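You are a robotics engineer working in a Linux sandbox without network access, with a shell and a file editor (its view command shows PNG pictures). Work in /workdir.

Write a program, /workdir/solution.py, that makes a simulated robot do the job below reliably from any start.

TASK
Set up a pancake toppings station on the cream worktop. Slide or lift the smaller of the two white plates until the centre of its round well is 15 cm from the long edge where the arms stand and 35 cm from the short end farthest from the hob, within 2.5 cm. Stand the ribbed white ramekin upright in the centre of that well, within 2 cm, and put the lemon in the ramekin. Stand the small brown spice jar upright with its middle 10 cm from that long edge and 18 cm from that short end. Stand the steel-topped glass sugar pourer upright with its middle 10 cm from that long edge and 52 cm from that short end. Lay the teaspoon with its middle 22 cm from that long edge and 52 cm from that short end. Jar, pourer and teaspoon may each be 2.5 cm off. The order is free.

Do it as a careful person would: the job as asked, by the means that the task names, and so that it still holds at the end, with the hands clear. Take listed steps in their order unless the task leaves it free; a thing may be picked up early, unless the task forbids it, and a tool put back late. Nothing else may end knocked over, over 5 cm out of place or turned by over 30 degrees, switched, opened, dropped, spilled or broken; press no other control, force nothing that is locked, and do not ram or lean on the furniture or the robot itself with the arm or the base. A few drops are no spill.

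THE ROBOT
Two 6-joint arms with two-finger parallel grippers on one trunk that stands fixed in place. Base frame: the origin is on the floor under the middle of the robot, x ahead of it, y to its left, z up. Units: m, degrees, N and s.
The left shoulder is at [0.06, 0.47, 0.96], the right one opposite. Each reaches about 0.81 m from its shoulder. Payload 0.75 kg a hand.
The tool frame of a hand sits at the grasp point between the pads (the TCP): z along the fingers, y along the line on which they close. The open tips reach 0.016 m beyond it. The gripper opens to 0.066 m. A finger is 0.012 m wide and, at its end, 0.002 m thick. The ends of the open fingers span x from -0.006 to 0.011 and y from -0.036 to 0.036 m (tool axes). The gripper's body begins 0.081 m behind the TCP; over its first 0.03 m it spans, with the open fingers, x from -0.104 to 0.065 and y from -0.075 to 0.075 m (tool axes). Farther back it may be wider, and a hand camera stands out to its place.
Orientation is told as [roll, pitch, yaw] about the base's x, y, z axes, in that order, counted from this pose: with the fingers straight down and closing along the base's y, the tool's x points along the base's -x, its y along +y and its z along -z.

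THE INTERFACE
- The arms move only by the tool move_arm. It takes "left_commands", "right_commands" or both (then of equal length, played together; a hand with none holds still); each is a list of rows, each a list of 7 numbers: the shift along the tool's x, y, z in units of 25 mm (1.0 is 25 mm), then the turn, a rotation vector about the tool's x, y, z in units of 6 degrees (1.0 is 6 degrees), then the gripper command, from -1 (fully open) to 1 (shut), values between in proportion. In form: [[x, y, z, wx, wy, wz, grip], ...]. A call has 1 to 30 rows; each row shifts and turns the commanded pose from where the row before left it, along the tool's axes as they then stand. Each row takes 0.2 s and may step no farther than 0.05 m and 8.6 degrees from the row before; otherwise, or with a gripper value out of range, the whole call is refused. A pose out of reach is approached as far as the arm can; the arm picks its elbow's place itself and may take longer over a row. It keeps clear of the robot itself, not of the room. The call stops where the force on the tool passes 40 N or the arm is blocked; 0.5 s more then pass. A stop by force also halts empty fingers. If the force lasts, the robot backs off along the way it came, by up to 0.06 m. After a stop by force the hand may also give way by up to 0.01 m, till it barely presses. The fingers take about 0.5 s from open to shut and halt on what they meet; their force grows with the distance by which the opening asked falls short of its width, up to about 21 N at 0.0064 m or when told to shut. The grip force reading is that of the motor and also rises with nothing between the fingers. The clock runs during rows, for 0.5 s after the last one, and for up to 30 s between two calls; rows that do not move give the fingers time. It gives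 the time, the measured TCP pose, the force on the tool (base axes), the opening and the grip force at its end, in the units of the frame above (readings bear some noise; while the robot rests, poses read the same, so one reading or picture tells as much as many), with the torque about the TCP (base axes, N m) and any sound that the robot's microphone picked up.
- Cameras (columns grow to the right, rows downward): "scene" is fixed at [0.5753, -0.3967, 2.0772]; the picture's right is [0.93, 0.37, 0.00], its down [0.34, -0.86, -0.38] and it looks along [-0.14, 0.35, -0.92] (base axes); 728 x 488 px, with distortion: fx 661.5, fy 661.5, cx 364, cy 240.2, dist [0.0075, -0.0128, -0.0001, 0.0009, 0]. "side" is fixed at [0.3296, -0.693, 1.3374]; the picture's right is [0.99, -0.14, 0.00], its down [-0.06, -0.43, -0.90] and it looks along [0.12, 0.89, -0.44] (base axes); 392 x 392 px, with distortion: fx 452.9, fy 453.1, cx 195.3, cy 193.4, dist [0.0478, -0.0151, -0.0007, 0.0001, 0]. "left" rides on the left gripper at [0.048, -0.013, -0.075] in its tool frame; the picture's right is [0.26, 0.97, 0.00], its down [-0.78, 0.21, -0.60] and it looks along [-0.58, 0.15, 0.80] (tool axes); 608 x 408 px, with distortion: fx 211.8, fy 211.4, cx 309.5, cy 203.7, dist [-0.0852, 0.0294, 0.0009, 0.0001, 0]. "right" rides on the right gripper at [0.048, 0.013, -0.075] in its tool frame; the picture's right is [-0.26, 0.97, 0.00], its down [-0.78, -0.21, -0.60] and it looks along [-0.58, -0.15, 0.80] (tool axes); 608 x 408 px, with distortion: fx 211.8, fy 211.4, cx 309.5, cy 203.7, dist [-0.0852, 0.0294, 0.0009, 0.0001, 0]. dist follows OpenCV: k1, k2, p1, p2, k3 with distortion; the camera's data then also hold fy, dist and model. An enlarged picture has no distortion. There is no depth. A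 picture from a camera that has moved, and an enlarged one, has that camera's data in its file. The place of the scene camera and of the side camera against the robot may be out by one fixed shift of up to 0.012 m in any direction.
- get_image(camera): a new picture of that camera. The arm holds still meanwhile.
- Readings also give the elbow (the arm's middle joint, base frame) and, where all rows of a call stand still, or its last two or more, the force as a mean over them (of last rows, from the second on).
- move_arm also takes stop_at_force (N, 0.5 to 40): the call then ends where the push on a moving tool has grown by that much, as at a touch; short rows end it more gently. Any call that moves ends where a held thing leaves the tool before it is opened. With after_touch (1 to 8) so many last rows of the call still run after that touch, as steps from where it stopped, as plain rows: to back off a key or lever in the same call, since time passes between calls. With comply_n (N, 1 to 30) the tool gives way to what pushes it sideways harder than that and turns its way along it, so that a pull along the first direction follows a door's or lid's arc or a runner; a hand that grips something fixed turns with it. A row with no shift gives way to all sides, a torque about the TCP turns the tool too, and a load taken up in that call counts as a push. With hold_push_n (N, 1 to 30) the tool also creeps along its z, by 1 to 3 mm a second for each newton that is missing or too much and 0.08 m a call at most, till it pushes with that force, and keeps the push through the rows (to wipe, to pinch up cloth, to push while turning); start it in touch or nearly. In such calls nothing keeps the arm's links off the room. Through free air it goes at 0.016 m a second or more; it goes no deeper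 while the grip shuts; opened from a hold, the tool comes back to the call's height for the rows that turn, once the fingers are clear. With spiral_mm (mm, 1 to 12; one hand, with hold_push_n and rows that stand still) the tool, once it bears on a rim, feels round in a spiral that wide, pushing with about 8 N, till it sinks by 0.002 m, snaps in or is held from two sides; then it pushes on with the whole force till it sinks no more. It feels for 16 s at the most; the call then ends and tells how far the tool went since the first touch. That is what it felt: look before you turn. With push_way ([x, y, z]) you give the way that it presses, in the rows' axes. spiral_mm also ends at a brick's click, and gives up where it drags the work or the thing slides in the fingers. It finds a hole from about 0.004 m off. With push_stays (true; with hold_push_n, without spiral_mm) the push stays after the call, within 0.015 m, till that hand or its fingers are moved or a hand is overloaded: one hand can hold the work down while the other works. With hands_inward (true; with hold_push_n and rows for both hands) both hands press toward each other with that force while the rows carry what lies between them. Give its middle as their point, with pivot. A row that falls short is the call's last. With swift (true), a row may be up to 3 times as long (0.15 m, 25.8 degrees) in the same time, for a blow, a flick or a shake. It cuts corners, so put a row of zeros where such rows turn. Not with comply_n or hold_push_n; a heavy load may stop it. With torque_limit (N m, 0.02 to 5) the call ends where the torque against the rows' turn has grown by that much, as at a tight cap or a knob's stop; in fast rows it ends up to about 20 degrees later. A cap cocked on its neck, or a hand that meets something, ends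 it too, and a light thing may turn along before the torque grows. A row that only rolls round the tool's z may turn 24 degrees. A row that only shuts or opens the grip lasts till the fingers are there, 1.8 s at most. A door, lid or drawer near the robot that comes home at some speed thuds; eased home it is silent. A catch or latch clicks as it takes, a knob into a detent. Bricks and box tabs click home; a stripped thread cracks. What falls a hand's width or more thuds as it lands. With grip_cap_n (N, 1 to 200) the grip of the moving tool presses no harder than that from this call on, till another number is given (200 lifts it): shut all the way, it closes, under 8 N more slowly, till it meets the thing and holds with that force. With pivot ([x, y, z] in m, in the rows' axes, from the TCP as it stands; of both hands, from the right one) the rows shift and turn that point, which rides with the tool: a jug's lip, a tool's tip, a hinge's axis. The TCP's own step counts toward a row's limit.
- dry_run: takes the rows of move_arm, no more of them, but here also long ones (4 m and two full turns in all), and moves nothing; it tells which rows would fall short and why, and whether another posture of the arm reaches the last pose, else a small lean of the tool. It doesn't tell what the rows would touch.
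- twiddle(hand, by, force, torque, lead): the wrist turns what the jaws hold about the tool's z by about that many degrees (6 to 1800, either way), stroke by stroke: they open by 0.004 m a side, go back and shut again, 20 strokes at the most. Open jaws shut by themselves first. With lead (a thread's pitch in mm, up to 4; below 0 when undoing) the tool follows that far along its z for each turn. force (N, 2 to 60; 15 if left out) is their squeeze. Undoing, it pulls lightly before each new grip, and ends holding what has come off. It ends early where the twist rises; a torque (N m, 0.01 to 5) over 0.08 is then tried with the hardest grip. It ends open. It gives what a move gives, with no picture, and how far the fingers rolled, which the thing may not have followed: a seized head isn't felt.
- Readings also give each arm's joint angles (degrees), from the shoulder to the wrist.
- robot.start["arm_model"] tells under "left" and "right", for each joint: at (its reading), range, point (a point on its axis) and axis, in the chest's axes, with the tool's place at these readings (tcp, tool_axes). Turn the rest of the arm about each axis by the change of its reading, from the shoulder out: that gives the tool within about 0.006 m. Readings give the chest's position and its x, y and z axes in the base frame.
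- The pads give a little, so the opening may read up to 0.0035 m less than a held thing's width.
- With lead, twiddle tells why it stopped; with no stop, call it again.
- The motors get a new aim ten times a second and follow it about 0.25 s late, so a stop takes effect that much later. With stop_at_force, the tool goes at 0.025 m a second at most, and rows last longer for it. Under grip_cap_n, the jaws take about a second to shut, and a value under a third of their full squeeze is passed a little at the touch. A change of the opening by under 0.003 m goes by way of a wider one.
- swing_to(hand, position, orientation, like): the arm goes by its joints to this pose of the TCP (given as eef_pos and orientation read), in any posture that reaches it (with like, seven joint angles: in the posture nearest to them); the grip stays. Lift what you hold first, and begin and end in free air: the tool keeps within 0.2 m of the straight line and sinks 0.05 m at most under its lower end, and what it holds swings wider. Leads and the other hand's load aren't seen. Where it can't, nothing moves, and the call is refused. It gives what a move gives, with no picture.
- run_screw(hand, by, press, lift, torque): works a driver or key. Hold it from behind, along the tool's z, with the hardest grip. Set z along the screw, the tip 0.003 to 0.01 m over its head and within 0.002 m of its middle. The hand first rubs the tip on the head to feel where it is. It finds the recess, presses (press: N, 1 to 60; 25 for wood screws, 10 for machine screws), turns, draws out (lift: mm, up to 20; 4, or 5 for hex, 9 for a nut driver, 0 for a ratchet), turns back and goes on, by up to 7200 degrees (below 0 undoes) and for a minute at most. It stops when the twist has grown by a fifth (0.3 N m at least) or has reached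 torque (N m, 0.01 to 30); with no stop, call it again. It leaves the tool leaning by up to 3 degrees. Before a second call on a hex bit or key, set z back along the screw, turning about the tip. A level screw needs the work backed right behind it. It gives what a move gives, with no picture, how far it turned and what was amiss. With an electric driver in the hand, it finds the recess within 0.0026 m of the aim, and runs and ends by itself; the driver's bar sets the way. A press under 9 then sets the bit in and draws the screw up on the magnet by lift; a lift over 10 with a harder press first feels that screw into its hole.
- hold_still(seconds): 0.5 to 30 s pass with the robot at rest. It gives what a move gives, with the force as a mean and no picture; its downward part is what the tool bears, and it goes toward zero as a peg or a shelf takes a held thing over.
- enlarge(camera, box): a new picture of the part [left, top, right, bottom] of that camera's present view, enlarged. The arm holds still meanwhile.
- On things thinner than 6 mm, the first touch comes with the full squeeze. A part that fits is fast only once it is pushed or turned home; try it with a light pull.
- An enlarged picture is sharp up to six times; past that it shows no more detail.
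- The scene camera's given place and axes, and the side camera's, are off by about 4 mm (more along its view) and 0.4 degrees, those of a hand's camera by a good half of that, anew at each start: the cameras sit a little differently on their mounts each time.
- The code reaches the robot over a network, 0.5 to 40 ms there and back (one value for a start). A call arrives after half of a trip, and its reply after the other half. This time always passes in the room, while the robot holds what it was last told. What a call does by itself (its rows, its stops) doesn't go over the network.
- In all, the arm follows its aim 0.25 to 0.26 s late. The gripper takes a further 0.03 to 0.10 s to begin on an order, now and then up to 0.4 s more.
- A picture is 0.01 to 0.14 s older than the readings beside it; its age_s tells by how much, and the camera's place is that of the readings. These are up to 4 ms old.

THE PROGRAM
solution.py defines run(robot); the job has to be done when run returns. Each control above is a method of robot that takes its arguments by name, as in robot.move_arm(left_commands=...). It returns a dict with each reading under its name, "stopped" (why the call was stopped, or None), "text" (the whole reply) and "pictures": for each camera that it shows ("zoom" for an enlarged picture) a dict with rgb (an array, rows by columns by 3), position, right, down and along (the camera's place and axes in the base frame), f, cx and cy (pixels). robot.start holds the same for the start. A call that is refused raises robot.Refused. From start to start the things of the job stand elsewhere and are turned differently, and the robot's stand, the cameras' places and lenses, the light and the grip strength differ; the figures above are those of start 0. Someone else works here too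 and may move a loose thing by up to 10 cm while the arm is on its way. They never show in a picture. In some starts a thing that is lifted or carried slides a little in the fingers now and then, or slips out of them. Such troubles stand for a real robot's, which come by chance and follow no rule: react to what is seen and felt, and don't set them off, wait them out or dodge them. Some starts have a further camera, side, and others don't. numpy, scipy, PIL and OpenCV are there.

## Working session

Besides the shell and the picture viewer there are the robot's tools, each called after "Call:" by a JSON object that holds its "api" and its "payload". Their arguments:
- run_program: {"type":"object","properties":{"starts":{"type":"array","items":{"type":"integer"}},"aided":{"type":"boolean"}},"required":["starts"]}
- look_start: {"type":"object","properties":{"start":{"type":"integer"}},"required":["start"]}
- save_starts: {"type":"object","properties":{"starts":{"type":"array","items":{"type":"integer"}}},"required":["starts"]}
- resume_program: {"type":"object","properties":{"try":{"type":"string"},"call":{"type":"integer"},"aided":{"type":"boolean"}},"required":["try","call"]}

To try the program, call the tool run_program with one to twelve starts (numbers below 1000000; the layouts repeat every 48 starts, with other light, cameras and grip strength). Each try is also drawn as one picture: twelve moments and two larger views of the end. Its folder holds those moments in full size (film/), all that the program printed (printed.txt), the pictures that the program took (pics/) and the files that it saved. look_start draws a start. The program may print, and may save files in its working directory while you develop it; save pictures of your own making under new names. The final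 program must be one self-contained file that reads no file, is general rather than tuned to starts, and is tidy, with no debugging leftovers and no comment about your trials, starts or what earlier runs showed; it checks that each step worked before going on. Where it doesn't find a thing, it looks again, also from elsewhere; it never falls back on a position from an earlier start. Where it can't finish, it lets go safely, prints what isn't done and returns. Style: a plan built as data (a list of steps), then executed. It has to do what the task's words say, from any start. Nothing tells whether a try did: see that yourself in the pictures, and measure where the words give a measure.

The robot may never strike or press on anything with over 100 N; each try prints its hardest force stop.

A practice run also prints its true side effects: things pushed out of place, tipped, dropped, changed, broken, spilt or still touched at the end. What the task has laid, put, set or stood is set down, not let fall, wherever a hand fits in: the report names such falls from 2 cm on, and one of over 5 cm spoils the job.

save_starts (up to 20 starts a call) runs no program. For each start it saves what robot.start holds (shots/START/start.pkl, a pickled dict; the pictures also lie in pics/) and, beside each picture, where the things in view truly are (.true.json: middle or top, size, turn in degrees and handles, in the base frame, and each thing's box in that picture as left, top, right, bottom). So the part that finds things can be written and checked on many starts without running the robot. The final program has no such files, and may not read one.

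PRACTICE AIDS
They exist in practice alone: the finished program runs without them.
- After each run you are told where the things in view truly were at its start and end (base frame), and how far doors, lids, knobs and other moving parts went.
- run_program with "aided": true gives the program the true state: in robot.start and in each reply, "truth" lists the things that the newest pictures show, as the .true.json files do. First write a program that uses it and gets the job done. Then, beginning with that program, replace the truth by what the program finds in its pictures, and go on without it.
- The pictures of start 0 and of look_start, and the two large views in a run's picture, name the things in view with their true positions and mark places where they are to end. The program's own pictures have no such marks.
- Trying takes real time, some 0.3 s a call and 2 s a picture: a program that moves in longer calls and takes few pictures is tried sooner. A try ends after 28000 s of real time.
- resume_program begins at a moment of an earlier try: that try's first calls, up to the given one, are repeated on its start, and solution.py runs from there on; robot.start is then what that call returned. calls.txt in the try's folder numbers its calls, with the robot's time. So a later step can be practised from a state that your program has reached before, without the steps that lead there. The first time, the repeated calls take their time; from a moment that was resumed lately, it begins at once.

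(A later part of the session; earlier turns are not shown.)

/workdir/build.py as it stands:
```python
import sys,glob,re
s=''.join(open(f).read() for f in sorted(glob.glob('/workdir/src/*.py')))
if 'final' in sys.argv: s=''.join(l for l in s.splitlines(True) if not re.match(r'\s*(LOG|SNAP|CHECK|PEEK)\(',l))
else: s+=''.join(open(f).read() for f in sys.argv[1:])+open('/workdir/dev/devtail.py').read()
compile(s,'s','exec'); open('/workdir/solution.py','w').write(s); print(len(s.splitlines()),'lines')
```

```bash
cd /workdir && cat src/g_job.py src/h_plan.py
```

```text
# ---------------------------------------------------------------- doing the job

class Station:
    """The robot at the worktop, and what it knows of the things there."""

    def __init__(self, robot):
        self.robot = robot
        self.arms = [Arm(robot, "left"), Arm(robot, "right")]
        self.scene = None
        self.corner = None
        self.things = {}    # as the last survey shows them
        self.expected = {}  # as they should lie after what has been done since
        self.lost = []      # the things that a hand camera has failed to see, where they were looked for

    def others(self, name):
        return [t for t in self.things.values() if t.name != name]

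    # -- seeing

    def survey(self):
        """With the hands out of the way, find the worktop and the things anew."""
        self.things = {}
        for arm in self.arms:
            arm.park()
        if self.corner is None:
            self.scene = View(self.robot.get_image(camera="scene")["pictures"]["scene"])
            self.corner = self.arms[0].corner = self.arms[1].corner = find_corner(self.scene)
        if self.corner is None:
            raise Setback("the worktop's corner is not to be seen")
        area = np.column_stack(grid((0, WORK_AREA[0]), (0, WORK_AREA[1]), (0, 0.1)))
        pixels = self.scene.project(apply(self.corner, area)).clip(0, self.scene.rgb.shape[1::-1])
        box = [int(v) for v in (*pixels.min(0), *pixels.max(0))]
        view = View(self.robot.enlarge(camera="scene", box=box)["pictures"]["zoom"]).seen_from(self.scene.pose)
        view.balance(self.corner)
        self.seek(view, self.expected)
        SNAP(view, list(self.things.values()))
        for arm in self.arms:
            if arm.looked_at is None or len(self.things) < len(KINDS):
                self.seek(self.overview(arm), {}, caution=0.15)
        CHECK(self, *self.things.values())

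    def seek(self, view, expected, caution=0.0):
        for name in [name for name in KINDS if name not in self.things]:
            thing = find_thing(view, self.corner, name, self.others(name), expected.get(name), caution)
            if thing:
                self.things[name] = self.expected[name] = thing

    def overview(self, arm):
        """Look over the worktop from the arm's side of it."""
        x, y, _ = apply(self.corner, np.array([[0.04, 0.35 + 0.2 * arm.sign, 0]]))[0]
        arm.travel(arm.facing(x, y, TOP_Z + 0.23, 10 * DEG))
        view = arm.look(self.others(None))
        arm.park()
        return view

    def watch(self, arm, thing):
        """Find the hand's place anew and make sure that the thing is still where it was."""
        view = arm.look(self.others(None))
        give = np.array([0.003, 0.003, 0.002, 0, 0, 0.1])
        pose, score = view.fit_pose(thing, thing.pose, give, (8, 3), self.others(None))
        LOG('  sight', thing.name, 'moved', ((pose[:3, 3] - thing.at) * 1000).round(1), 'score', round(score, 2))
        needed = 0.27 if thing.name == "plate" else 0.44    # from close by, the plate's rim is faint
        false_alarms = sum(t.name == thing.name and norm(t.at - thing.at) < 0.006 for t in self.lost)
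        if score * (norm(pose[:3, 3] - thing.at) < 0.012) < needed - 0.25 * false_alarms:
            self.lost.append(thing)
            raise Setback(f"the {thing.name} is not where it was")

    def watch_load(self, way):
        """Find the hand's place anew, and the thing's place in the hand. Returns the way, set right for that."""
        arm, thing = way.arm, way.result
        view = arm.look(self.others(thing.name), [apply(way.hold, cloud) for cloud, _ in thing.kind.parts])
        self.check_held(way)
        if thing.name == "spoon":   # the fingers hide it
            return way
        give = np.array([0.008, 0.002, 0.008, 0.02, 0.1, 0.02])
        hold, score = view.seen_from(arm.mount).fit_pose(thing, way.hold, give, (30, 10, 4))
        LOG('  in hand', (twist_between(way.hold, hold) * np.repeat([1e3, 57], 3)).round(), round(score, 2))
        middle = thing.kind.height / 2 * UP[None]
        slid = apply(way.put @ hold, middle)[0] - apply(way.put @ way.hold, middle)[0]
        over_worktop = foot_gap(thing.kind, arm.pose @ hold, self.others(thing.name)) > 0.008
        if over_worktop and (score < 0.2 or slid[2] < -0.012):
            raise Setback(f"the {thing.name} has slid in the fingers")
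        return replace(way, hold=hold, put=shift(-slid) @ way.put) if score > 0.28 else way

    def check_held(self, way):
        least, greatest = GRIPS[way.result.name].held
        if not least < way.arm.width < greatest:
            raise Setback(f"the {way.result.name} is not in the fingers")

    # -- handling

    def move(self, way):
        """Do one step. Whatever happens, the hand ends empty and clear of the thing."""
        try:
            self.reach_for(way)
            (self.carry if GRIPS[way.result.name].held else self.slide)(way)
            self.expected.update(after(self.things, way))
        finally:
            self.let_go(way.arm, GRIPS[way.result.name].opening)

    def reach_for(self, way):
        """Bring the hand to the thing, with an eye on it on the way in."""
        arm, thing, take = way.arm, self.things[way.result.name], way.take
        arm.travel(backed(take, HOVER))
        arm.look(self.others(None))
        for back in (HOVER, 0.045, 0.025):
            arm.go(arm.within_reach(backed(take, back)), 0.06, within=back / 6)
            self.watch(arm, thing)
        if way.opening < OPEN:
            arm.grip(way.opening)
        arm.settle(backed(take, 0.02), 0.0025)
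        if GRIPS[thing.name].touches:
            arm.touch_down(shift(0.003 * UP) @ take)
        else:
            arm.go(take, 0.03, within=0.004)
        PEEK(arm)

    def let_go(self, arm, opening):
        """Open the fingers and draw them back."""
        if arm.opening < opening - 0.007:
            arm.grip(opening)
        if arm.pose[2, 3] < TRAVEL_Z - 0.02:
            arm.follow(straight(arm.pose, backed(arm.pose, HOVER)), 0.04)
        PEEK(arm)

    def slide(self, way):
        arm = way.arm
        pressed = shift(-0.008 * UP) @ arm.pose
        end = shift(way.put[:3, 3] - way.take[:3, 3]) @ pressed
        arm.follow(straight(pressed, end), 0.04, free=False)
        short = (end - arm.pose)[:3, 3] * [1, 1, 0]
        arm.follow(straight(end, shift(short.clip(-0.01, 0.01)) @ end), 0.03, free=False)
        arm.go(shift(0.03 * UP) @ arm.pose, 0.04)

    def carry(self, way):
        arm, thing = way.arm, way.result
        if GRIPS[thing.name].touches:
            arm.send([shift(0.003 * UP) @ arm.aim])
            arm.grip(0.016)
            arm.sink(7)
        arm.grip(0)
        self.check_held(way)
        arm.lead[2] += GRIPS[thing.name].sag
        # Of what the hand has missed its aim by, the closing fingers undo all that is across the pads.
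        missed = nudge(np.eye(4), twist_between(np.eye(4), np.linalg.inv(way.take) @ arm.pose) * [1, 0, 1, 0, 1, 0])
        way = replace(way, put=way.put @ missed, hold=np.linalg.inv(missed) @ way.hold)
        if thing.name == "spoon" and arm.width < 0.004:
            # Swung square by the fingers, it has rolled on edge; when let go, it rolls back the way it came.
            swung = wrap(yaw_of(way.take @ way.hold) - self.things["spoon"].yaw)
            way = replace(way, put=shift(0.014 * np.clip(swung / (12 * DEG), -1, 1) * thing.pose[:3, 1]) @ way.put)
        try:
            way = self.bring_over(way)
        except Setback as trouble:
            if "left the tool" not in str(trouble):
                self.check_held(way)
                arm.touch_down(arm.pose)
            raise
        if thing.name == "lemon" and thing.at[2] > TOP_Z + 0.005:
            # The fingers fit between lemon and ramekin only with their tips, so they stop just inside the rim.
            middle = apply(way.put @ way.hold, thing.kind.height / 2 * UP[None])[0]
            put = shift(thing.at + 0.038 * UP - middle) @ way.put
            arm.go(shift(0.02 * UP) @ put, 0.03, within=0.003)
            arm.follow(straight(arm.pose, put), 0.02, free=False)
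            PEEK(arm)
            arm.grip(0.061)
        else:
            arm.go(shift(0.02 * UP) @ way.put, 0.03, within=0.003)
            arm.touch_down(shift(0.008 * UP) @ way.put, 3)
            PEEK(arm)

    def bring_over(self, way):
        """Carry the thing to just over its goal, a stretch at a time. Returns the way as it then stands."""
        arm, others = way.arm, self.others(way.result.name)
        arm.go(carry_route(way, arm.pose, others)[1][0], 0.04, within=0.006)
        for _ in range(12):
            way = self.watch_load(way)
            PEEK(arm, False, way.hold)
            if norm((arm.pose - arm.within_reach(shift(0.05 * UP) @ way.put))[:2, 3]) < 0.02:
                return way
            route = carry_route(way, arm.pose, others)[1]
            LOG('  route', round(carry_route(way, arm.pose, others)[0], 1), (((route @ way.hold)[::5, 2, 3] - TOP_Z) * 1000).round())
            stretches = int(norm(np.diff(route[:, :2, 3], axis=0)).sum() / 0.09) + 1
            stretch = route[1:len(route) // stretches + 1]
            arm.follow(straight(arm.pose, *stretch), 0.05)
            arm.settle(stretch[-1], 0.007)
        raise Setback(f"the {way.result.name} does not get to its place")


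# ---------------------------------------------------------------- the plan

@dataclass(frozen=True)
class Step:
    name: str
    place: object       # distances from the long edge and from the short end, or the dish that it goes in
    tolerance: float

    def goal(self, corner, things):
        if isinstance(self.place, str):
            return things[self.place].at + KINDS[self.place].floor * UP
        return apply(corner, np.array([[*self.place, 0]]))[0]

    def miss(self, corner, things):
        """How far the thing is from its goal; infinite if that cannot be seen."""
        if self.name not in things or (isinstance(self.place, str) and self.place not in things):
            return np.inf
        return norm((things[self.name].at - self.goal(corner, things))[:2])


PLAN = [
    Step("plate", (0.15, 0.35), 0.025),
    Step("spoon", (0.22, 0.52), 0.025),
    Step("pourer", (0.10, 0.52), 0.025),
    Step("ramekin", "plate", 0.02),
    Step("jar", (0.10, 0.18), 0.025),
    Step("lemon", "ramekin", 0.025),
]
MARGIN = 0.008      # a step counts as done this far inside its tolerance
EASY_COST = 3.0
MOVE_COST = 1.5
UNDONE_COST = 40.0
TRIES_PER_THING = 7


def cheapest(ways):
    return min(filter(None, ways), key=lambda way: way.cost, default=None)


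def neighbours(thing, goal, things):
    """The other things that may be in the way where a thing is, where it goes or between."""
    line = np.linspace(thing.at, goal, 3)
    return [t for t in things.values() if t is not thing
            and norm(line - t.at).min() < thing.kind.radius + t.kind.radius + 0.04 + 1.2 * t.kind.height]


class Scheduler:
    """Puts the open steps in an order that the arms can follow, setting a thing aside first where that helps."""

    def __init__(self, station, steps):
        self.arms, self.corner, self.steps = station.arms, station.corner, steps
        self.known = {}

    def pending(self, things):
        return [step for step in self.steps if step.tolerance - MARGIN < step.miss(self.corner, things) < np.inf]

    def ready(self, things):
        """The pending steps that do not wait for a dish."""
        pending = self.pending(things)
        return [step for step in pending if step.place not in [s.name for s in pending]]

    def way(self, step, things, goal):
        thing = things[step.name]
        near = neighbours(thing, goal, things)
        key = (*goal.round(3), *((t.name, *t.at.round(3), t.yaw if t.kind.discs else 0) for t in [thing, *near]))
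            end = step.goal(self.corner, things)
            taker = min(self.arms, key=lambda arm: norm(arm.shoulder - end)) if norm(goal - end) > 0.001 else None
            self.known[key] = cheapest(carry_way(arm, thing, goal, near, taker) if GRIPS[step.name].held
                                       else slide_way(arm, thing, goal, near) for arm in self.arms)

    def direct_way(self, step, things, without=()):
        return self.way(step, {n: t for n, t in things.items() if n not in without}, step.goal(self.corner, things))

    def hinders(self, names, step, things):
        """Whether the step would be easier without these other things."""
        way, freed = self.direct_way(step, things), self.direct_way(step, things, set(names) - {step.name, step.place})
        return freed is not None and (way is None or freed.cost < way.cost - 0.7)

    def next_way(self, things):
        """For the first step that gains nothing by waiting, or else for the cheapest."""
        waiting = []
        for step in self.ready(things):
            way = self.direct_way(step, things)
            if way and (way.cost < EASY_COST or not self.hinders([s.name for s in self.pending(things)], step, things)):
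                return way
            waiting.append(way)
        return cheapest(waiting)

    def ways_aside(self, step, things):
        """Ways to some well spread free spots near a thing."""
        thing, goal = things[step.name], step.goal(self.corner, things)
        spots = grid(np.arange(0.085, 0.4, 0.02), np.arange(0.07, STATION_LENGTH - thing.kind.radius, 0.02), 0)
        spots = apply(self.corner, np.column_stack(spots))
        others = [t for t in things.values() if t is not thing and not thing.bears(t)]
        width = max(radius for _, radius in thing.kind.footprint)
        spots = spots[cylinder_distance(spots, cylinders_of(others)) > width + 0.025]
        spots = spots[np.min([norm(spots - arm.shoulder) for arm in self.arms], axis=0) < 0.68]
        spots = spots[np.minimum(norm(spots - thing.at), norm(spots - goal)) > 0.03]
        for _ in range(18):
            if len(spots):
                spot = spots[(norm(spots - thing.at) + norm(spots - goal)).argmin()]
                spots = spots[norm(spots - spot) > 0.048]
                yield from filter(None, [self.way(step, things, spot)])

    def complete(self, things, ways, limit=np.inf):
        """Add the remaining steps to the ways. Returns the whole cost and the ways."""
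        for way in ways:
            things = after(things, way)
        while True:
            cost, left = sum(way.cost + MOVE_COST for way in ways), len(self.pending(things))
            if cost + MOVE_COST * left >= limit:
                return np.inf, ways
            way = self.next_way(things)
            if way is None:
                return cost + UNDONE_COST * left, ways
            things, ways = after(things, way), ways + [way]

    def openings(self, things, hard):
        """First ways that may ease the hard steps: they move the things of these steps, or what hinders them."""
        names = {step.name for step in hard}
        for step in hard:
            thing = things[step.name]
            near = neighbours(thing, step.goal(self.corner, things), things)
            names |= {t.name for t in near
                      if foot_gap(thing.kind, thing.pose, [t]) < 0.08 or self.hinders([t.name], step, things)}
        for step in self.steps:
            if step.name in names and np.isfinite(step.miss(self.corner, things)):
                if step in self.ready(things):
                    yield from filter(None, [self.direct_way(step, things)])
                yield from self.ways_aside(step, things)

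    def resume(self, things, earlier):
        """An earlier schedule, fitted to how the things now lie. None if it has become much harder."""
        ways, now = [], things
        for old in earlier:
            step = next((s for s in self.steps if s.name == old.result.name), None)
            if step is None or np.isinf(step.miss(self.corner, now)):
                return None
            goal = step.goal(self.corner, now)
            aside = norm((goal - old.result.at)[:2]) > 0.028
            way = self.way(step, now, old.result.at if aside else goal)
            if not way or way.cost > old.cost + 2 or not (aside or step in self.ready(now)):
                return None
            ways, now = ways + [way], after(now, way)
        return None if self.pending(now) else ways

    def schedule(self, things):
        """The ways to go, in order. Where a step is hard, other openings are tried: of one way, then of two."""
        cost, ways = self.complete(things, [])
        easy = [way.result.name for way in ways if way.cost < EASY_COST]
        hard = [step for step in self.pending(things) if step.name not in easy]
        firsts = sorted(self.openings(things, hard), key=lambda way: way.cost)
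        pairs = ([first, second] for first in firsts[:16] for step in hard
                 for second in self.ways_aside(step, after(things, first)))
        for opening in chain(([first] for first in firsts), pairs):
            if len(opening) > 1 and cost < UNDONE_COST and max(way.cost for way in ways) < 1.5 * EASY_COST:
                break
            other = self.complete(things, opening, cost - 0.1)
            if other[0] < cost - 0.1:
                cost, ways = other
        return ways


def run(robot):
    station = Station(robot)
    tries = {step.name: 0 for step in PLAN}
    ways = []
    for _ in range(30):
        try:
            station.survey()
            scheduler = Scheduler(station, [step for step in PLAN if tries[step.name] < TRIES_PER_THING])
            ways = scheduler.resume(station.things, ways) or scheduler.schedule(station.things)
            if not ways:
                break
            LOG('STEP', ways[0].result.name, WAY(station, ways[0]))
            tries[ways[0].result.name] += 1
            station.move(ways[0])
            ways = ways[1:]
        except (Setback, robot.Refused) as trouble:
            LOG('SETBACK', trouble)
            print(f"Looking again: {trouble}.")
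    for step in PLAN:
        if step.miss(station.corner, station.things) > step.tolerance:
            print(f"Not done: the {step.name} is not at its place.")
```

```bash
cd /workdir && python3 build.py && cp -r src dev/src_v5 && ls runs | tail -5
```

```text
1526 lines
022_start69
022_start76
022_start77
022_start79
022_start82
```

Call:
{"api": "run_program", "payload": {"starts": [82,48,50,51,53,55,57,59,66,70,73,80], "aided": true}}

```text
start 82: the program ran to its end; ended at 406 s after 268 calls; force stops 0; side effects: none; picture: runs/023_start82/film.png
truly, at the start (base frame, m): side plate middle [0.41, 0.1, 0.86], turned -180.0 degrees; island worktop top [0.68, 0.45, 0.85], turned -180.0 degrees; ramekin middle [0.335, -0.267, 0.873], turned -87.0 degrees; spice jar middle [0.606, -0.201, 0.9], turned -74.0 degrees; sugar pourer middle [0.691, 0.234, 0.917], turned 56.0 degrees; lemon middle [0.606, -0.074, 0.878], turned 100.0 degrees; teaspoon middle [0.542, 0.021, 0.857], turned -90.0 degrees; lid middle [0.606, -0.201, 0.944], turned -74.0 degrees
truly, at the end (base frame, m): side plate middle [0.452, -0.003, 0.86], turned -174.0 degrees; island worktop top [0.68, 0.45, 0.85], turned -180.0 degrees; ramekin middle [0.449, -0.002, 0.879], turned -65.0 degrees; spice jar middle [0.401, -0.169, 0.9], turned -54.0 degrees; sugar pourer middle [0.399, 0.168, 0.917], turned 26.0 degrees; lemon middle [0.45, -0.004, 0.909], turned 91.0 degrees; teaspoon middle [0.513, 0.167, 0.857], turned -82.0 degrees; lid middle [0.401, -0.169, 0.944], turned -54.0 degrees

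start 48: the program ran to its end; ended at 385 s after 248 calls; force stops 0; side effects: none; picture: runs/023_start48/film.png
truly, at the start (base frame, m): side plate middle [0.41, 0.15, 0.86], turned 180.0 degrees; island worktop top [0.68, 0.5, 0.85], turned 180.0 degrees; ramekin middle [0.461, -0.147, 0.873], turned 164.0 degrees; spice jar middle [0.56, -0.251, 0.9], turned -72.0 degrees; sugar pourer middle [0.568, 0.306, 0.917], turned 97.0 degrees; lemon middle [0.649, -0.085, 0.878], turned -161.0 degrees; teaspoon middle [0.609, 0.085, 0.857], turned -90.0 degrees; lid middle [0.56, -0.251, 0.944], turned -72.0 degrees
truly, at the end (base frame, m): side plate middle [0.456, 0.049, 0.86], turned -180.0 degrees; island worktop top [0.68, 0.5, 0.85], turned 180.0 degrees; ramekin middle [0.458, 0.043, 0.879], turned 174.0 degrees; spice jar middle [0.403, -0.118, 0.9], turned -52.0 degrees; sugar pourer middle [0.398, 0.221, 0.917], turned 77.0 degrees; lemon middle [0.457, 0.043, 0.896], turned -136.0 degrees; teaspoon middle [0.526, 0.219, 0.857], turned 1.0 degrees; lid middle [0.403, -0.118, 0.944], turned -52.0 degrees

start 50: the program ran to its end; ended at 371 s after 242 calls; force stops 0; side effects: none; picture: runs/023_start50/film.png
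truly, at the start (base frame, m): side plate middle [0.41, 0.1, 0.86], turned -180.0 degrees; island worktop top [0.68, 0.45, 0.85], turned -180.0 degrees; ramekin middle [0.449, -0.277, 0.873], turned -147.0 degrees; spice jar middle [0.568, -0.267, 0.9], turned -133.0 degrees; sugar pourer middle [0.464, 0.26, 0.917], turned 146.0 degrees; lemon middle [0.67, -0.095, 0.878], turned -97.0 degrees; teaspoon middle [0.541, -0.011, 0.857], turned -90.0 degrees; lid middle [0.568, -0.267, 0.944], turned -133.0 degrees
truly, at the end (base frame, m): side plate middle [0.453, -0.002, 0.86], turned 174.0 degrees; island worktop top [0.68, 0.45, 0.85], turned -180.0 degrees; ramekin middle [0.448, -0.001, 0.879], turned -121.0 degrees; spice jar middle [0.401, -0.168, 0.9], turned -113.0 degrees; sugar pourer middle [0.4, 0.173, 0.917], turned 136.0 degrees; lemon middle [0.449, -0.002, 0.896], turned -102.0 degrees; teaspoon middle [0.523, 0.174, 0.857], turned 15.0 degrees; lid middle [0.401, -0.168, 0.944], turned -113.0 degrees

start 51: the program ran to its end; ended at 341 s after 214 calls; force stops 0; side effects: none; picture: runs/023_start51/film.png
truly, at the start (base frame, m): side plate middle [0.41, 0.0, 0.86], turned -180.0 degrees; ramekin middle [0.37, -0.344, 0.873], turned 80.0 degrees; spice jar middle [0.619, -0.266, 0.9], turned 118.0 degrees; sugar pourer middle [0.465, 0.155, 0.917], turned 164.0 degrees; lemon middle [0.661, -0.37, 0.878], turned 41.0 degrees; teaspoon middle [0.601, -0.055, 0.857], turned -90.0 degrees; lid middle [0.619, -0.266, 0.944], turned 118.0 degrees
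truly, at the end (base frame, m): side plate middle [0.447, -0.097, 0.86], turned -176.0 degrees; island worktop top [0.68, 0.35, 0.85], turned -180.0 degrees; ramekin middle [0.447, -0.099, 0.879], turned 101.0 degrees; spice jar middle [0.403, -0.269, 0.9], turned 128.0 degrees; sugar pourer middle [0.401, 0.072, 0.917], turned 155.0 degrees; lemon middle [0.446, -0.102, 0.897], turned 88.0 degrees; teaspoon middle [0.519, 0.065, 0.857], turned -93.0 degrees; lid middle [0.403, -0.269, 0.944], turned 128.0 degrees; bottle cap middle [0.405, 0.465, 1.056], turned 162.0 degrees; batter bottle middle [0.405, 0.465, 0.956], turned 162.0 degrees

start 53: the program ran to its end; ended at 305 s after 211 calls; force stops 0; side effects: none; picture: runs/023_start53/film.png
truly, at the start (base frame, m): side plate middle [0.41, 0.1, 0.86], turned 180.0 degrees; island worktop top [0.68, 0.45, 0.85], turned 180.0 degrees; ramekin middle [0.382, -0.197, 0.873], turned -107.0 degrees; spice jar middle [0.501, -0.244, 0.9], turned 158.0 degrees; sugar pourer middle [0.502, 0.327, 0.917], turned -78.0 degrees; lemon middle [0.678, -0.222, 0.878], turned 3.0 degrees; teaspoon middle [0.611, 0.089, 0.857], turned -90.0 degrees; lid middle [0.501, -0.244, 0.944], turned 158.0 degrees
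truly, at the end (base frame, m): side plate middle [0.457, -0.001, 0.86], turned -179.0 degrees; island worktop top [0.68, 0.45, 0.85], turned 180.0 degrees; ramekin middle [0.457, -0.006, 0.879], turned -108.0 degrees; spice jar middle [0.4, -0.17, 0.9], turned 168.0 degrees; sugar pourer middle [0.399, 0.171, 0.917], turned -99.0 degrees; lemon middle [0.454, -0.006, 0.896], turned 29.0 degrees; teaspoon middle [0.52, 0.169, 0.857], turned -11.0 degrees; lid middle [0.4, -0.17, 0.944], turned 168.0 degrees

start 55: the program ran to its end; ended at 342 s after 227 calls; force stops 0; side effects: none; picture: runs/023_start55/film.png
truly, at the start (base frame, m): side plate middle [0.46, 0.1, 0.86], turned 180.0 degrees; island worktop top [0.73, 0.45, 0.85], turned 180.0 degrees; ramekin middle [0.396, -0.292, 0.873], turned 91.0 degrees; spice jar middle [0.687, -0.183, 0.9], turned -71.0 degrees; sugar pourer middle [0.494, 0.28, 0.917], turned 167.0 degrees; lemon middle [0.648, -0.279, 0.878], turned 29.0 degrees; teaspoon middle [0.61, 0.103, 0.857], turned -90.0 degrees; lid middle [0.687, -0.183, 0.944], turned -71.0 degrees
truly, at the end (base frame, m): side plate middle [0.5, 0.003, 0.86], turned -179.0 degrees; island worktop top [0.73, 0.45, 0.85], turned 180.0 degrees; ramekin middle [0.491, 0.01, 0.879], turned 117.0 degrees; spice jar middle [0.45, -0.167, 0.9], turned -31.0 degrees; sugar pourer middle [0.451, 0.17, 0.917], turned 156.0 degrees; lemon middle [0.49, 0.011, 0.911], turned 59.0 degrees; teaspoon middle [0.576, 0.169, 0.857], turned 13.0 degrees; lid middle [0.45, -0.167, 0.944], turned -31.0 degrees

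start 57: the program ran to its end; ended at 300 s after 210 calls; force stops 0; side effects: none; picture: runs/023_start57/film.png
truly, at the start (base frame, m): side plate middle [0.41, 0.1, 0.86], turned 180.0 degrees; island worktop top [0.68, 0.45, 0.85], turned 180.0 degrees; ramekin middle [0.354, -0.239, 0.873], turned -145.0 degrees; spice jar middle [0.515, -0.241, 0.9], turned 140.0 degrees; sugar pourer middle [0.502, 0.308, 0.917], turned -118.0 degrees; lemon middle [0.611, -0.136, 0.878], turned -128.0 degrees; teaspoon middle [0.617, 0.196, 0.857], turned -90.0 degrees; lid middle [0.515, -0.241, 0.944], turned 140.0 degrees
truly, at the end (base frame, m): side plate middle [0.451, 0.003, 0.86], turned -179.0 degrees; island worktop top [0.68, 0.45, 0.85], turned 180.0 degrees; ramekin middle [0.447, 0.005, 0.879], turned -120.0 degrees; spice jar middle [0.401, -0.169, 0.9], turned 161.0 degrees; sugar pourer middle [0.399, 0.169, 0.917], turned -139.0 degrees; lemon middle [0.449, 0.003, 0.895], turned -107.0 degrees; teaspoon middle [0.522, 0.17, 0.857], turned -31.0 degrees; lid middle [0.401, -0.169, 0.944], turned 161.0 degrees; bottle cap middle [0.405, 0.565, 1.056], turned 162.0 degrees

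start 59: the program ran to its end; ended at 279 s after 196 calls; force stops 0; side effects: none; picture: runs/023_start59/film.png
truly, at the start (base frame, m): side plate middle [0.41, 0.1, 0.86], turned -180.0 degrees; island worktop top [0.68, 0.45, 0.85], turned -180.0 degrees; ramekin middle [0.387, -0.297, 0.873], turned -174.0 degrees; spice jar middle [0.548, -0.283, 0.9], turned -65.0 degrees; sugar pourer middle [0.476, 0.3, 0.917], turned -142.0 degrees; lemon middle [0.664, -0.124, 0.878], turned 81.0 degrees; teaspoon middle [0.603, 0.082, 0.857], turned -90.0 degrees; lid middle [0.548, -0.283, 0.944], turned -65.0 degrees
truly, at the end (base frame, m): side plate middle [0.456, 0.0, 0.86], turned -179.0 degrees; island worktop top [0.68, 0.45, 0.85], turned -180.0 degrees; ramekin middle [0.453, 0.0, 0.879], turned -143.0 degrees; spice jar middle [0.403, -0.167, 0.9], turned -45.0 degrees; sugar pourer middle [0.399, 0.171, 0.917], turned -167.0 degrees; lemon middle [0.449, -0.001, 0.897], turned 74.0 degrees; teaspoon middle [0.527, 0.17, 0.858], turned 11.0 degrees; lid middle [0.403, -0.167, 0.944], turned -45.0 degrees

start 66: the program ran to its end; ended at 306 s after 210 calls; force stops 0; side effects: none; picture: runs/023_start66/film.png
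truly, at the start (base frame, m): side plate middle [0.41, 0.15, 0.86], turned 180.0 degrees; island worktop top [0.68, 0.5, 0.85], turned 180.0 degrees; ramekin middle [0.437, -0.123, 0.873], turned -26.0 degrees; spice jar middle [0.446, -0.229, 0.9], turned -136.0 degrees; sugar pourer middle [0.671, 0.229, 0.917], turned -29.0 degrees; lemon middle [0.648, -0.245, 0.878], turned -134.0 degrees; teaspoon middle [0.617, 0.101, 0.857], turned -90.0 degrees; lid middle [0.446, -0.229, 0.944], turned -136.0 degrees
truly, at the end (base frame, m): side plate middle [0.454, 0.049, 0.86], turned -178.0 degrees; island worktop top [0.68, 0.5, 0.85], turned 180.0 degrees; ramekin middle [0.449, 0.051, 0.879], turned 4.0 degrees; spice jar middle [0.398, -0.12, 0.9], turned -126.0 degrees; sugar pourer middle [0.392, 0.21, 0.917], turned 27.0 degrees; lemon middle [0.45, 0.052, 0.909], turned -126.0 degrees; teaspoon middle [0.525, 0.217, 0.857], turned -67.0 degrees; lid middle [0.398, -0.12, 0.944], turned -126.0 degrees

start 70: the program ran to its end; ended at 361 s after 250 calls; force stops 0; side effects: none; picture: runs/023_start70/film.png
truly, at the start (base frame, m): side plate middle [0.41, 0.05, 0.86], turned -180.0 degrees; island worktop top [0.68, 0.4, 0.85], turned -180.0 degrees; ramekin middle [0.349, -0.344, 0.873], turned -40.0 degrees; spice jar middle [0.607, -0.228, 0.9], turned -143.0 degrees; sugar pourer middle [0.596, 0.206, 0.917], turned 64.0 degrees; lemon middle [0.657, -0.325, 0.878], turned -15.0 degrees; teaspoon middle [0.539, 0.034, 0.857], turned -90.0 degrees; lid middle [0.607, -0.228, 0.944], turned -143.0 degrees
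truly, at the end (base frame, m): side plate middle [0.437, -0.046, 0.86], turned -172.0 degrees; island worktop top [0.68, 0.4, 0.85], turned -180.0 degrees; ramekin middle [0.439, -0.047, 0.879], turned -8.0 degrees; spice jar middle [0.402, -0.218, 0.9], turned -134.0 degrees; sugar pourer middle [0.396, 0.117, 0.917], turned 47.0 degrees; lemon middle [0.437, -0.045, 0.896], turned 13.0 degrees; teaspoon middle [0.524, 0.12, 0.857], turned -64.0 degrees; lid middle [0.402, -0.218, 0.944], turned -134.0 degrees; bottle cap middle [0.405, 0.515, 1.056], turned 162.0 degrees; batter bottle middle [0.405, 0.515, 0.956], turned 162.0 degrees

start 73: the program ran to its end; ended at 430 s after 284 calls; force stops 0; side effects: none; picture: runs/023_start73/film.png
truly, at the start (base frame, m): side plate middle [0.41, 0.1, 0.86], turned 180.0 degrees; island worktop top [0.68, 0.45, 0.85], turned 180.0 degrees; ramekin middle [0.43, -0.183, 0.873], turned -154.0 degrees; spice jar middle [0.6, -0.234, 0.9], turned 88.0 degrees; sugar pourer middle [0.618, 0.141, 0.917], turned 149.0 degrees; lemon middle [0.684, -0.121, 0.878], turned 7.0 degrees; teaspoon middle [0.601, -0.015, 0.857], turned -90.0 degrees; lid middle [0.6, -0.234, 0.944], turned 88.0 degrees
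truly, at the end (base frame, m): side plate middle [0.452, 0.011, 0.86], turned 178.0 degrees; island worktop top [0.68, 0.45, 0.85], turned 180.0 degrees; ramekin middle [0.452, 0.007, 0.879], turned -151.0 degrees; spice jar middle [0.403, -0.168, 0.9], turned 109.0 degrees; sugar pourer middle [0.403, 0.17, 0.917], turned 139.0 degrees; lemon middle [0.455, 0.002, 0.897], turned 42.0 degrees; teaspoon middle [0.517, 0.171, 0.857], turned -76.0 degrees; lid middle [0.403, -0.168, 0.944], turned 109.0 degrees; bottle cap middle [0.405, 0.565, 1.056], turned 162.0 degrees

start 80: the program ran to its end; ended at 290 s after 196 calls; force stops 0; side effects: none; picture: runs/023_start80/film.png
truly, at the start (base frame, m): side plate middle [0.41, 0.0, 0.86], turned 180.0 degrees; island worktop top [0.68, 0.35, 0.85], turned 180.0 degrees; ramekin middle [0.382, -0.318, 0.873], turned 149.0 degrees; spice jar middle [0.498, -0.389, 0.9], turned 14.0 degrees; sugar pourer middle [0.411, 0.162, 0.917], turned 162.0 degrees; lemon middle [0.632, -0.372, 0.878], turned -42.0 degrees; teaspoon middle [0.626, 0.001, 0.857], turned -90.0 degrees; lid middle [0.498, -0.389, 0.944], turned 14.0 degrees; bottle cap middle [0.405, 0.465, 1.056], turned 162.0 degrees
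truly, at the end (base frame, m): side plate middle [0.451, -0.093, 0.86], turned 180.0 degrees; island worktop top [0.68, 0.35, 0.85], turned 180.0 degrees; ramekin middle [0.447, -0.091, 0.879], turned 176.0 degrees; spice jar middle [0.399, -0.269, 0.9], turned 34.0 degrees; sugar pourer middle [0.401, 0.073, 0.917], turned 151.0 degrees; lemon middle [0.446, -0.087, 0.896], turned -18.0 degrees; teaspoon middle [0.523, 0.065, 0.857], turned -87.0 degrees; lid middle [0.399, -0.269, 0.944], turned 34.0 degrees; bottle cap middle [0.405, 0.465, 1.056], turned 162.0 degrees; batter bottle middle [0.405, 0.465, 0.956], turned 162.0 degrees
```

```bash
cd /workdir && ./sm '023*' && grep -h "SETBACK" runs/023*/log.txt | sort | uniq -c; cat runs/023*/printed.txt | head -40
```

```text
023_48 12:plaL 35:spoL !unseen 46:spoL 85:spoL 118:pouL 148:ramR 184:jarR 217:lemR 
    RESULT pla 6 jar 4 pou 2 spo 6 ram 6 lem 1/t19 z 0.896
023_50 12:plaR 39:spoL 76:plaL 101:pouL 131:ramR 167:jarR 198:lemR !unseen 211:lemR 
    RESULT pla 4 jar 2 pou 3 spo 5 ram 5 lem 1/t36 z 0.896
023_51 12:plaR !unseen 25:plaR 49:pouL 78:spoL 115:ramR 148:jarR 180:lemR 
    RESULT pla 4 jar 3 pou 2 spo 5 ram 2 lem 3/t39 z 0.897
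023_53 12:plaL 36:spoL !unseen 47:spoL 82:pouL 113:ramR 147:jarR 177:lemR 
    RESULT pla 7 jar 0 pou 1 spo 1 ram 5 lem 3/t37 z 0.896
023_55 12:plaR !unseen 23:plaR 46:spoL !unseen 59:spoL 96:pouL 126:ramR 162:jarR 195:lemR 
    RESULT pla 3 jar 3 pou 1 spo 6 ram 11 lem 1/t17 z 0.911
023_57 12:plaR !unseen 21:plaR 44:spoL 86:pouL 116:ramR 149:jarR 179:lemR 
    RESULT pla 3 jar 1 pou 1 spo 2 ram 4 lem 3/t26 z 0.895
023_59 12:plaL 35:spoL 70:pouL 97:ramR 132:jarR 164:lemR 
    RESULT pla 6 jar 4 pou 1 spo 7/t176 ram 3 lem 4/t37 z 0.897
023_66 12:plaL 36:pouL !unseen 44:pouL 78:spoL 114:ramR 147:jarR 176:lemR 
    RESULT pla 4 jar 2 pou 13 spo 6 ram 5 lem 1/t29 z 0.909
023_70 12:plaR 37:spoL 72:plaR 95:plaR 118:pouL 148:ramR 184:jarR 217:lemR 
    RESULT pla 14 jar 3 pou 5 spo 4 ram 2 lem 3/t35 z 0.896
023_73 12:pouL 41:spoL 81:plaR 107:spoL !unseen 116:spoL 151:pouL 184:ramR 217:jarR 250:lemR 
    RESULT pla 11 jar 4 pou 3 spo 3 ram 4 lem 6/t35 z 0.897
023_80 12:plaR 35:pouL 63:spoL 100:ramR 133:jarR 162:lemR 
    RESULT pla 7 jar 1 pou 3 spo 6 ram 4 lem 4/t37 z 0.896
023_82 12:plaL !unseen 23:plaL 47:plaL 71:spoL 109:plaL 134:pouL 167:ramR 205:jarR 237:lemR 
    RESULT pla 4 jar 1 pou 2 spo 8 ram 3 lem 2/t26 z 0.909
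      1  18    32 SETBACK the plate is not where it was
      1  20    37 SETBACK the plate is not where it was
      1  20    40 SETBACK the plate is not where it was
      1  22    65 SETBACK the plate is not where it was
      1  41    68 SETBACK the pourer is not where it was
      1  43    72 SETBACK the spoon is not where it was
      1  44    74 SETBACK the spoon is not where it was
      1  56    94 SETBACK the spoon is not where it was
      1 113   188 SETBACK the spoon is not where it was
      1 208   315 SETBACK the lemon is not where it was
```

View /workdir/runs/023_start55/film.png

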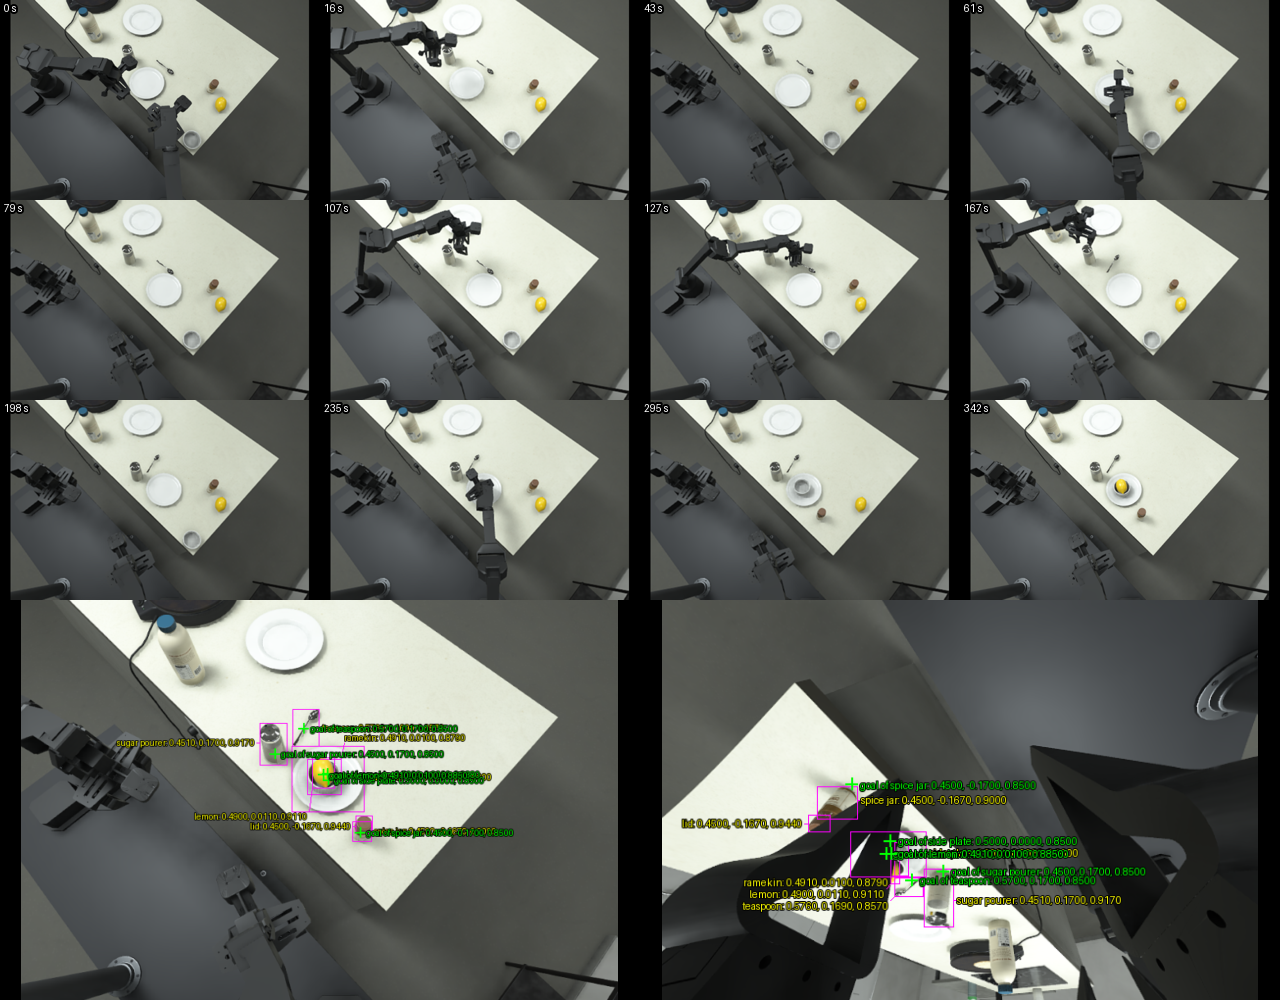

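```bash
cd /workdir && ls runs/023_start55 runs/023_start55/film; ls runs/023_start55/pics | tail -8; cat sm; cat pl; cat dev/devtail.py
```

```text
runs/023_start55:
calls.txt
film
film.png
log.txt
pics
printed.txt
snaps.pkl
solution.py

runs/023_start55/film:
00_0s.png
01_16s.png
02_43s.png
03_61s.png
04_79s.png
05_107s.png
06_127s.png
07_167s.png
08_198s.png
09_235s.png
10_295s.png
11_342s.png
251_right.json
251_right.png
255_right.json
255_right.png
258_right.json
258_right.png
262_zoom.json
262_zoom.png
#!/usr/bin/env python3
import sys,glob,re
for d in sorted(glob.glob('runs/'+sys.argv[1]),key=lambda d:(d[:8],int(d.split('start')[1]))):
    o=[]
    for l in open(d+'/log.txt'):
        w=l.split()
        if len(w)<3: continue
        if w[2]=='STEP': o.append(f'{w[0]}:{w[3][:3]}{w[4][0].upper()}')
        elif w[2]=='SETBACK':
            t=' '.join(w[3:]); k=[v for a,v in (('not in the fingers','miss'),('not where','unseen'),('been moved','moved'),('left the','slip'),('force','force'),('reach','reach'),('blocked','blocked')) if a in t]
            o.append('!'+(k[0] if k else t[:30]))
        elif w[2]=='MOVED' and len(sys.argv)>2: o.append(f'<{w[0]} {w[3][:3]} '+re.sub(r'[\s.]+',' ',l[l.index('[')+1:l.index(']')]).strip()+'>')
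        elif w[2] in('RESULT','CRASH'): o.append('\n    '+' '.join(w[2:]))
    print(d[5:].replace('start',''),' '.join(o))
#!/bin/bash
# held-phase log of a thing
for d in runs/$1; do echo "== $d"; awk -v n=$2 '$3=="STEP"{c=$4} $3=="grip"{if(h&&c==n)print; h=($5=="0")} h&&c==n' $d/log.txt | grep -E "${3:-mv|STOP|peek|in hand|route|sunk}" | sed -E 's/^ *([0-9]+) +[0-9]+ /\1 /; s/  */ /g; s/\. / /g; s/\[ /[/g; s/\.? ?\]/]/g; s/stopped in //; s/\(the readings.*//; s/; the commanded pose.*//; s/ hand \[.*//' | cut -c1-${W:-200}; done


# ================= development only
import pickle, traceback, time
np.set_printoptions(suppress=True, linewidth=250)
_N={'side plate':'plate','ramekin':'ramekin','spice jar':'jar','sugar pourer':'pourer','lemon':'lemon','teaspoon':'spoon'}
class _D: f=None; truth={}; n=0; t=0; c0=None; fmax=0; snaps=[]
def LOG(*a):
    _D.f.write(f'{_D.n:3d} {_D.t:5.0f} '+' '.join(map(str,a))+'\n'); _D.f.flush()
def SNAP(view,things):
    _D.snaps.append(dict(n=_D.n,pose=view.pose,things=[(t.name,t.at,t.yaw) for t in things],truth=dict(_D.truth),usable=np.packbits(view.usable>0)))
def WAY(st,w):
    def d(P): return f'tilt {np.arccos(-P[2,2])/DEG:.0f} lean {np.arcsin(P[2,1])/DEG:.0f} q{(w.arm.joints_for(P)/DEG).round().astype(int)}'
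    t=st.things[w.result.name]; L=np.linalg.inv(t.pose)@w.take
    return f'{w.arm.side} cost {w.cost:.1f} to {apply(np.linalg.inv(st.corner),w.result.at[None])[0,:2].round(2)} skew {np.arctan(L[0,1]/L[1,1])/DEG:.0f} x {(L[0,3]+.016*L[0,2])*1e3:.0f} op {w.opening*1e3:.0f} | {d(w.take)} | {d(w.put)}'
def PEEK(arm,pic=True,hold=None):
    if _D.c0 is None: return
    if pic: arm.robot.get_image(camera=arm.side)
    near=min(_D.truth,key=lambda k:norm(np.array(_D.truth[k]['centre'])-arm.pose[:3,3])); T=_D.truth[near]
    _D.snaps.append(dict(n=-_D.n,hand=arm.pose,hold=hold,mount=arm.mount,width=arm.width,truth=dict(_D.truth),name=near))
    LOG('  peek',near,T['centre'],'tilt',T.get('tilt'),'yaw',T.get('yaw'),T.get('foot_top_z'),'hand',(arm.pose[:3,3]+_D.off).round(3),'w',arm.width)
def CHECK(st,*things):
    _D.corner=st.corner
    o=[]
    for t in things:
        loc=apply(np.linalg.inv(st.corner),t.at[None])[0]; s=f'{t.name} {(loc*1000).round().astype(int)}'
        if _D.c0 is not None and t.name in _D.truth:
            _D.off=np.r_[_D.c0+[.2,.3]-apply(st.corner,np.array([[.2,.3,0]]))[0,:2],0]
            T=_D.truth[t.name]; s+=f' e{((loc[:2]-(T["centre"][:2]-_D.c0))*1000).round().astype(int)}'
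            if t.kind.discs: s+=f' y{wrap(2*(t.yaw-T["yaw"]*DEG))/2/DEG:.0f}'
        o.append(s)
    LOG('  CHECK' if len(things)==1 else 'SURVEY',*o)
class _Spy:
    def __init__(s,r):
        s._r=r; s.start=r.start; s.Refused=r.Refused; s._see(r.start)
        if 'plate' in _D.truth: _D.c0=np.array(_D.truth['plate']['centre'][:2])-[.11,.45]
    def _see(s,r):
        _D.t=r.get("t",_D.t); _D.last=r
        for t in r.get('truth') or []:
            if t['name'] in _N:
                n=_N[t['name']]; old=_D.truth.get(n,t); _D.truth[n]=t; d=np.array(t['centre'])-old['centre']
                if norm(d)>.008 and n!=getattr(_D,'held',None): LOG('MOVED',n,(d*1e3).round(),'to',t['centre'],'yaw',old.get('yaw'),t.get('yaw'),'tilt',t.get('tilt'))
        for h in('left','right'):
            f=norm(np.array(r.get(h+'_contact_force',[0.])))
            if f>33: LOG('  force',h,round(f))
        if r.get('stopped'): LOG('STOPPED',r.get('left_contact_force'),r.get('right_contact_force'),r['stopped'])
        for l in r.get('text','').split('\n'):
            if 'sound' in l or 'heard' in l: LOG('SOUND',l)
    def __getattr__(s,k):
        def call(**kw):
            r=getattr(s._r,k)(**kw); _D.n+=1; s._see(r); return r
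        return call
def _wrap(f,before):
    def g(s,*a):
        if before: _D.held=a[0].result.name
        try: return f(s,*a)
        finally:
            if not before: _D.held=None
    return g
Station.carry=_wrap(Station.carry,1); Station.slide=_wrap(Station.slide,1); Station.survey=_wrap(Station.survey,0)
def print(*a,_p=print):
    if not a[0].startswith('Looking'): _p(*a)
def _result():
    T=_D.truth; G=dict(plate=(.15,.35),jar=(.1,.18),pourer=(.1,.52),spoon=(.22,.52)); G={k:_D.c0+v for k,v in G.items()}
    G['ramekin']=T['plate']['centre'][:2]; G['lemon']=T['ramekin']['centre'][:2]
    LOG('RESULT',*[f"{k[:3]} {norm(np.array(T[k]['centre'][:2])-G[k])*1e3:.0f}"+(f"/t{T[k]['tilt']:.0f}" if T[k].get('tilt',0)>(25 if k=='spoon' else 2) else '') for k in G],'z',T['lemon']['centre'][2])
_run=run
def run(robot):
    _D.f=open('log.txt','w')
    try: _run(_Spy(robot))
    except Exception: LOG('CRASH',traceback.format_exc()); print(traceback.format_exc())
    if _D.c0 is not None: _result()
    pickle.dump(dict(snaps=_D.snaps,corner=getattr(_D,'corner',None),c0=_D.c0),open('snaps.pkl','wb'))
```

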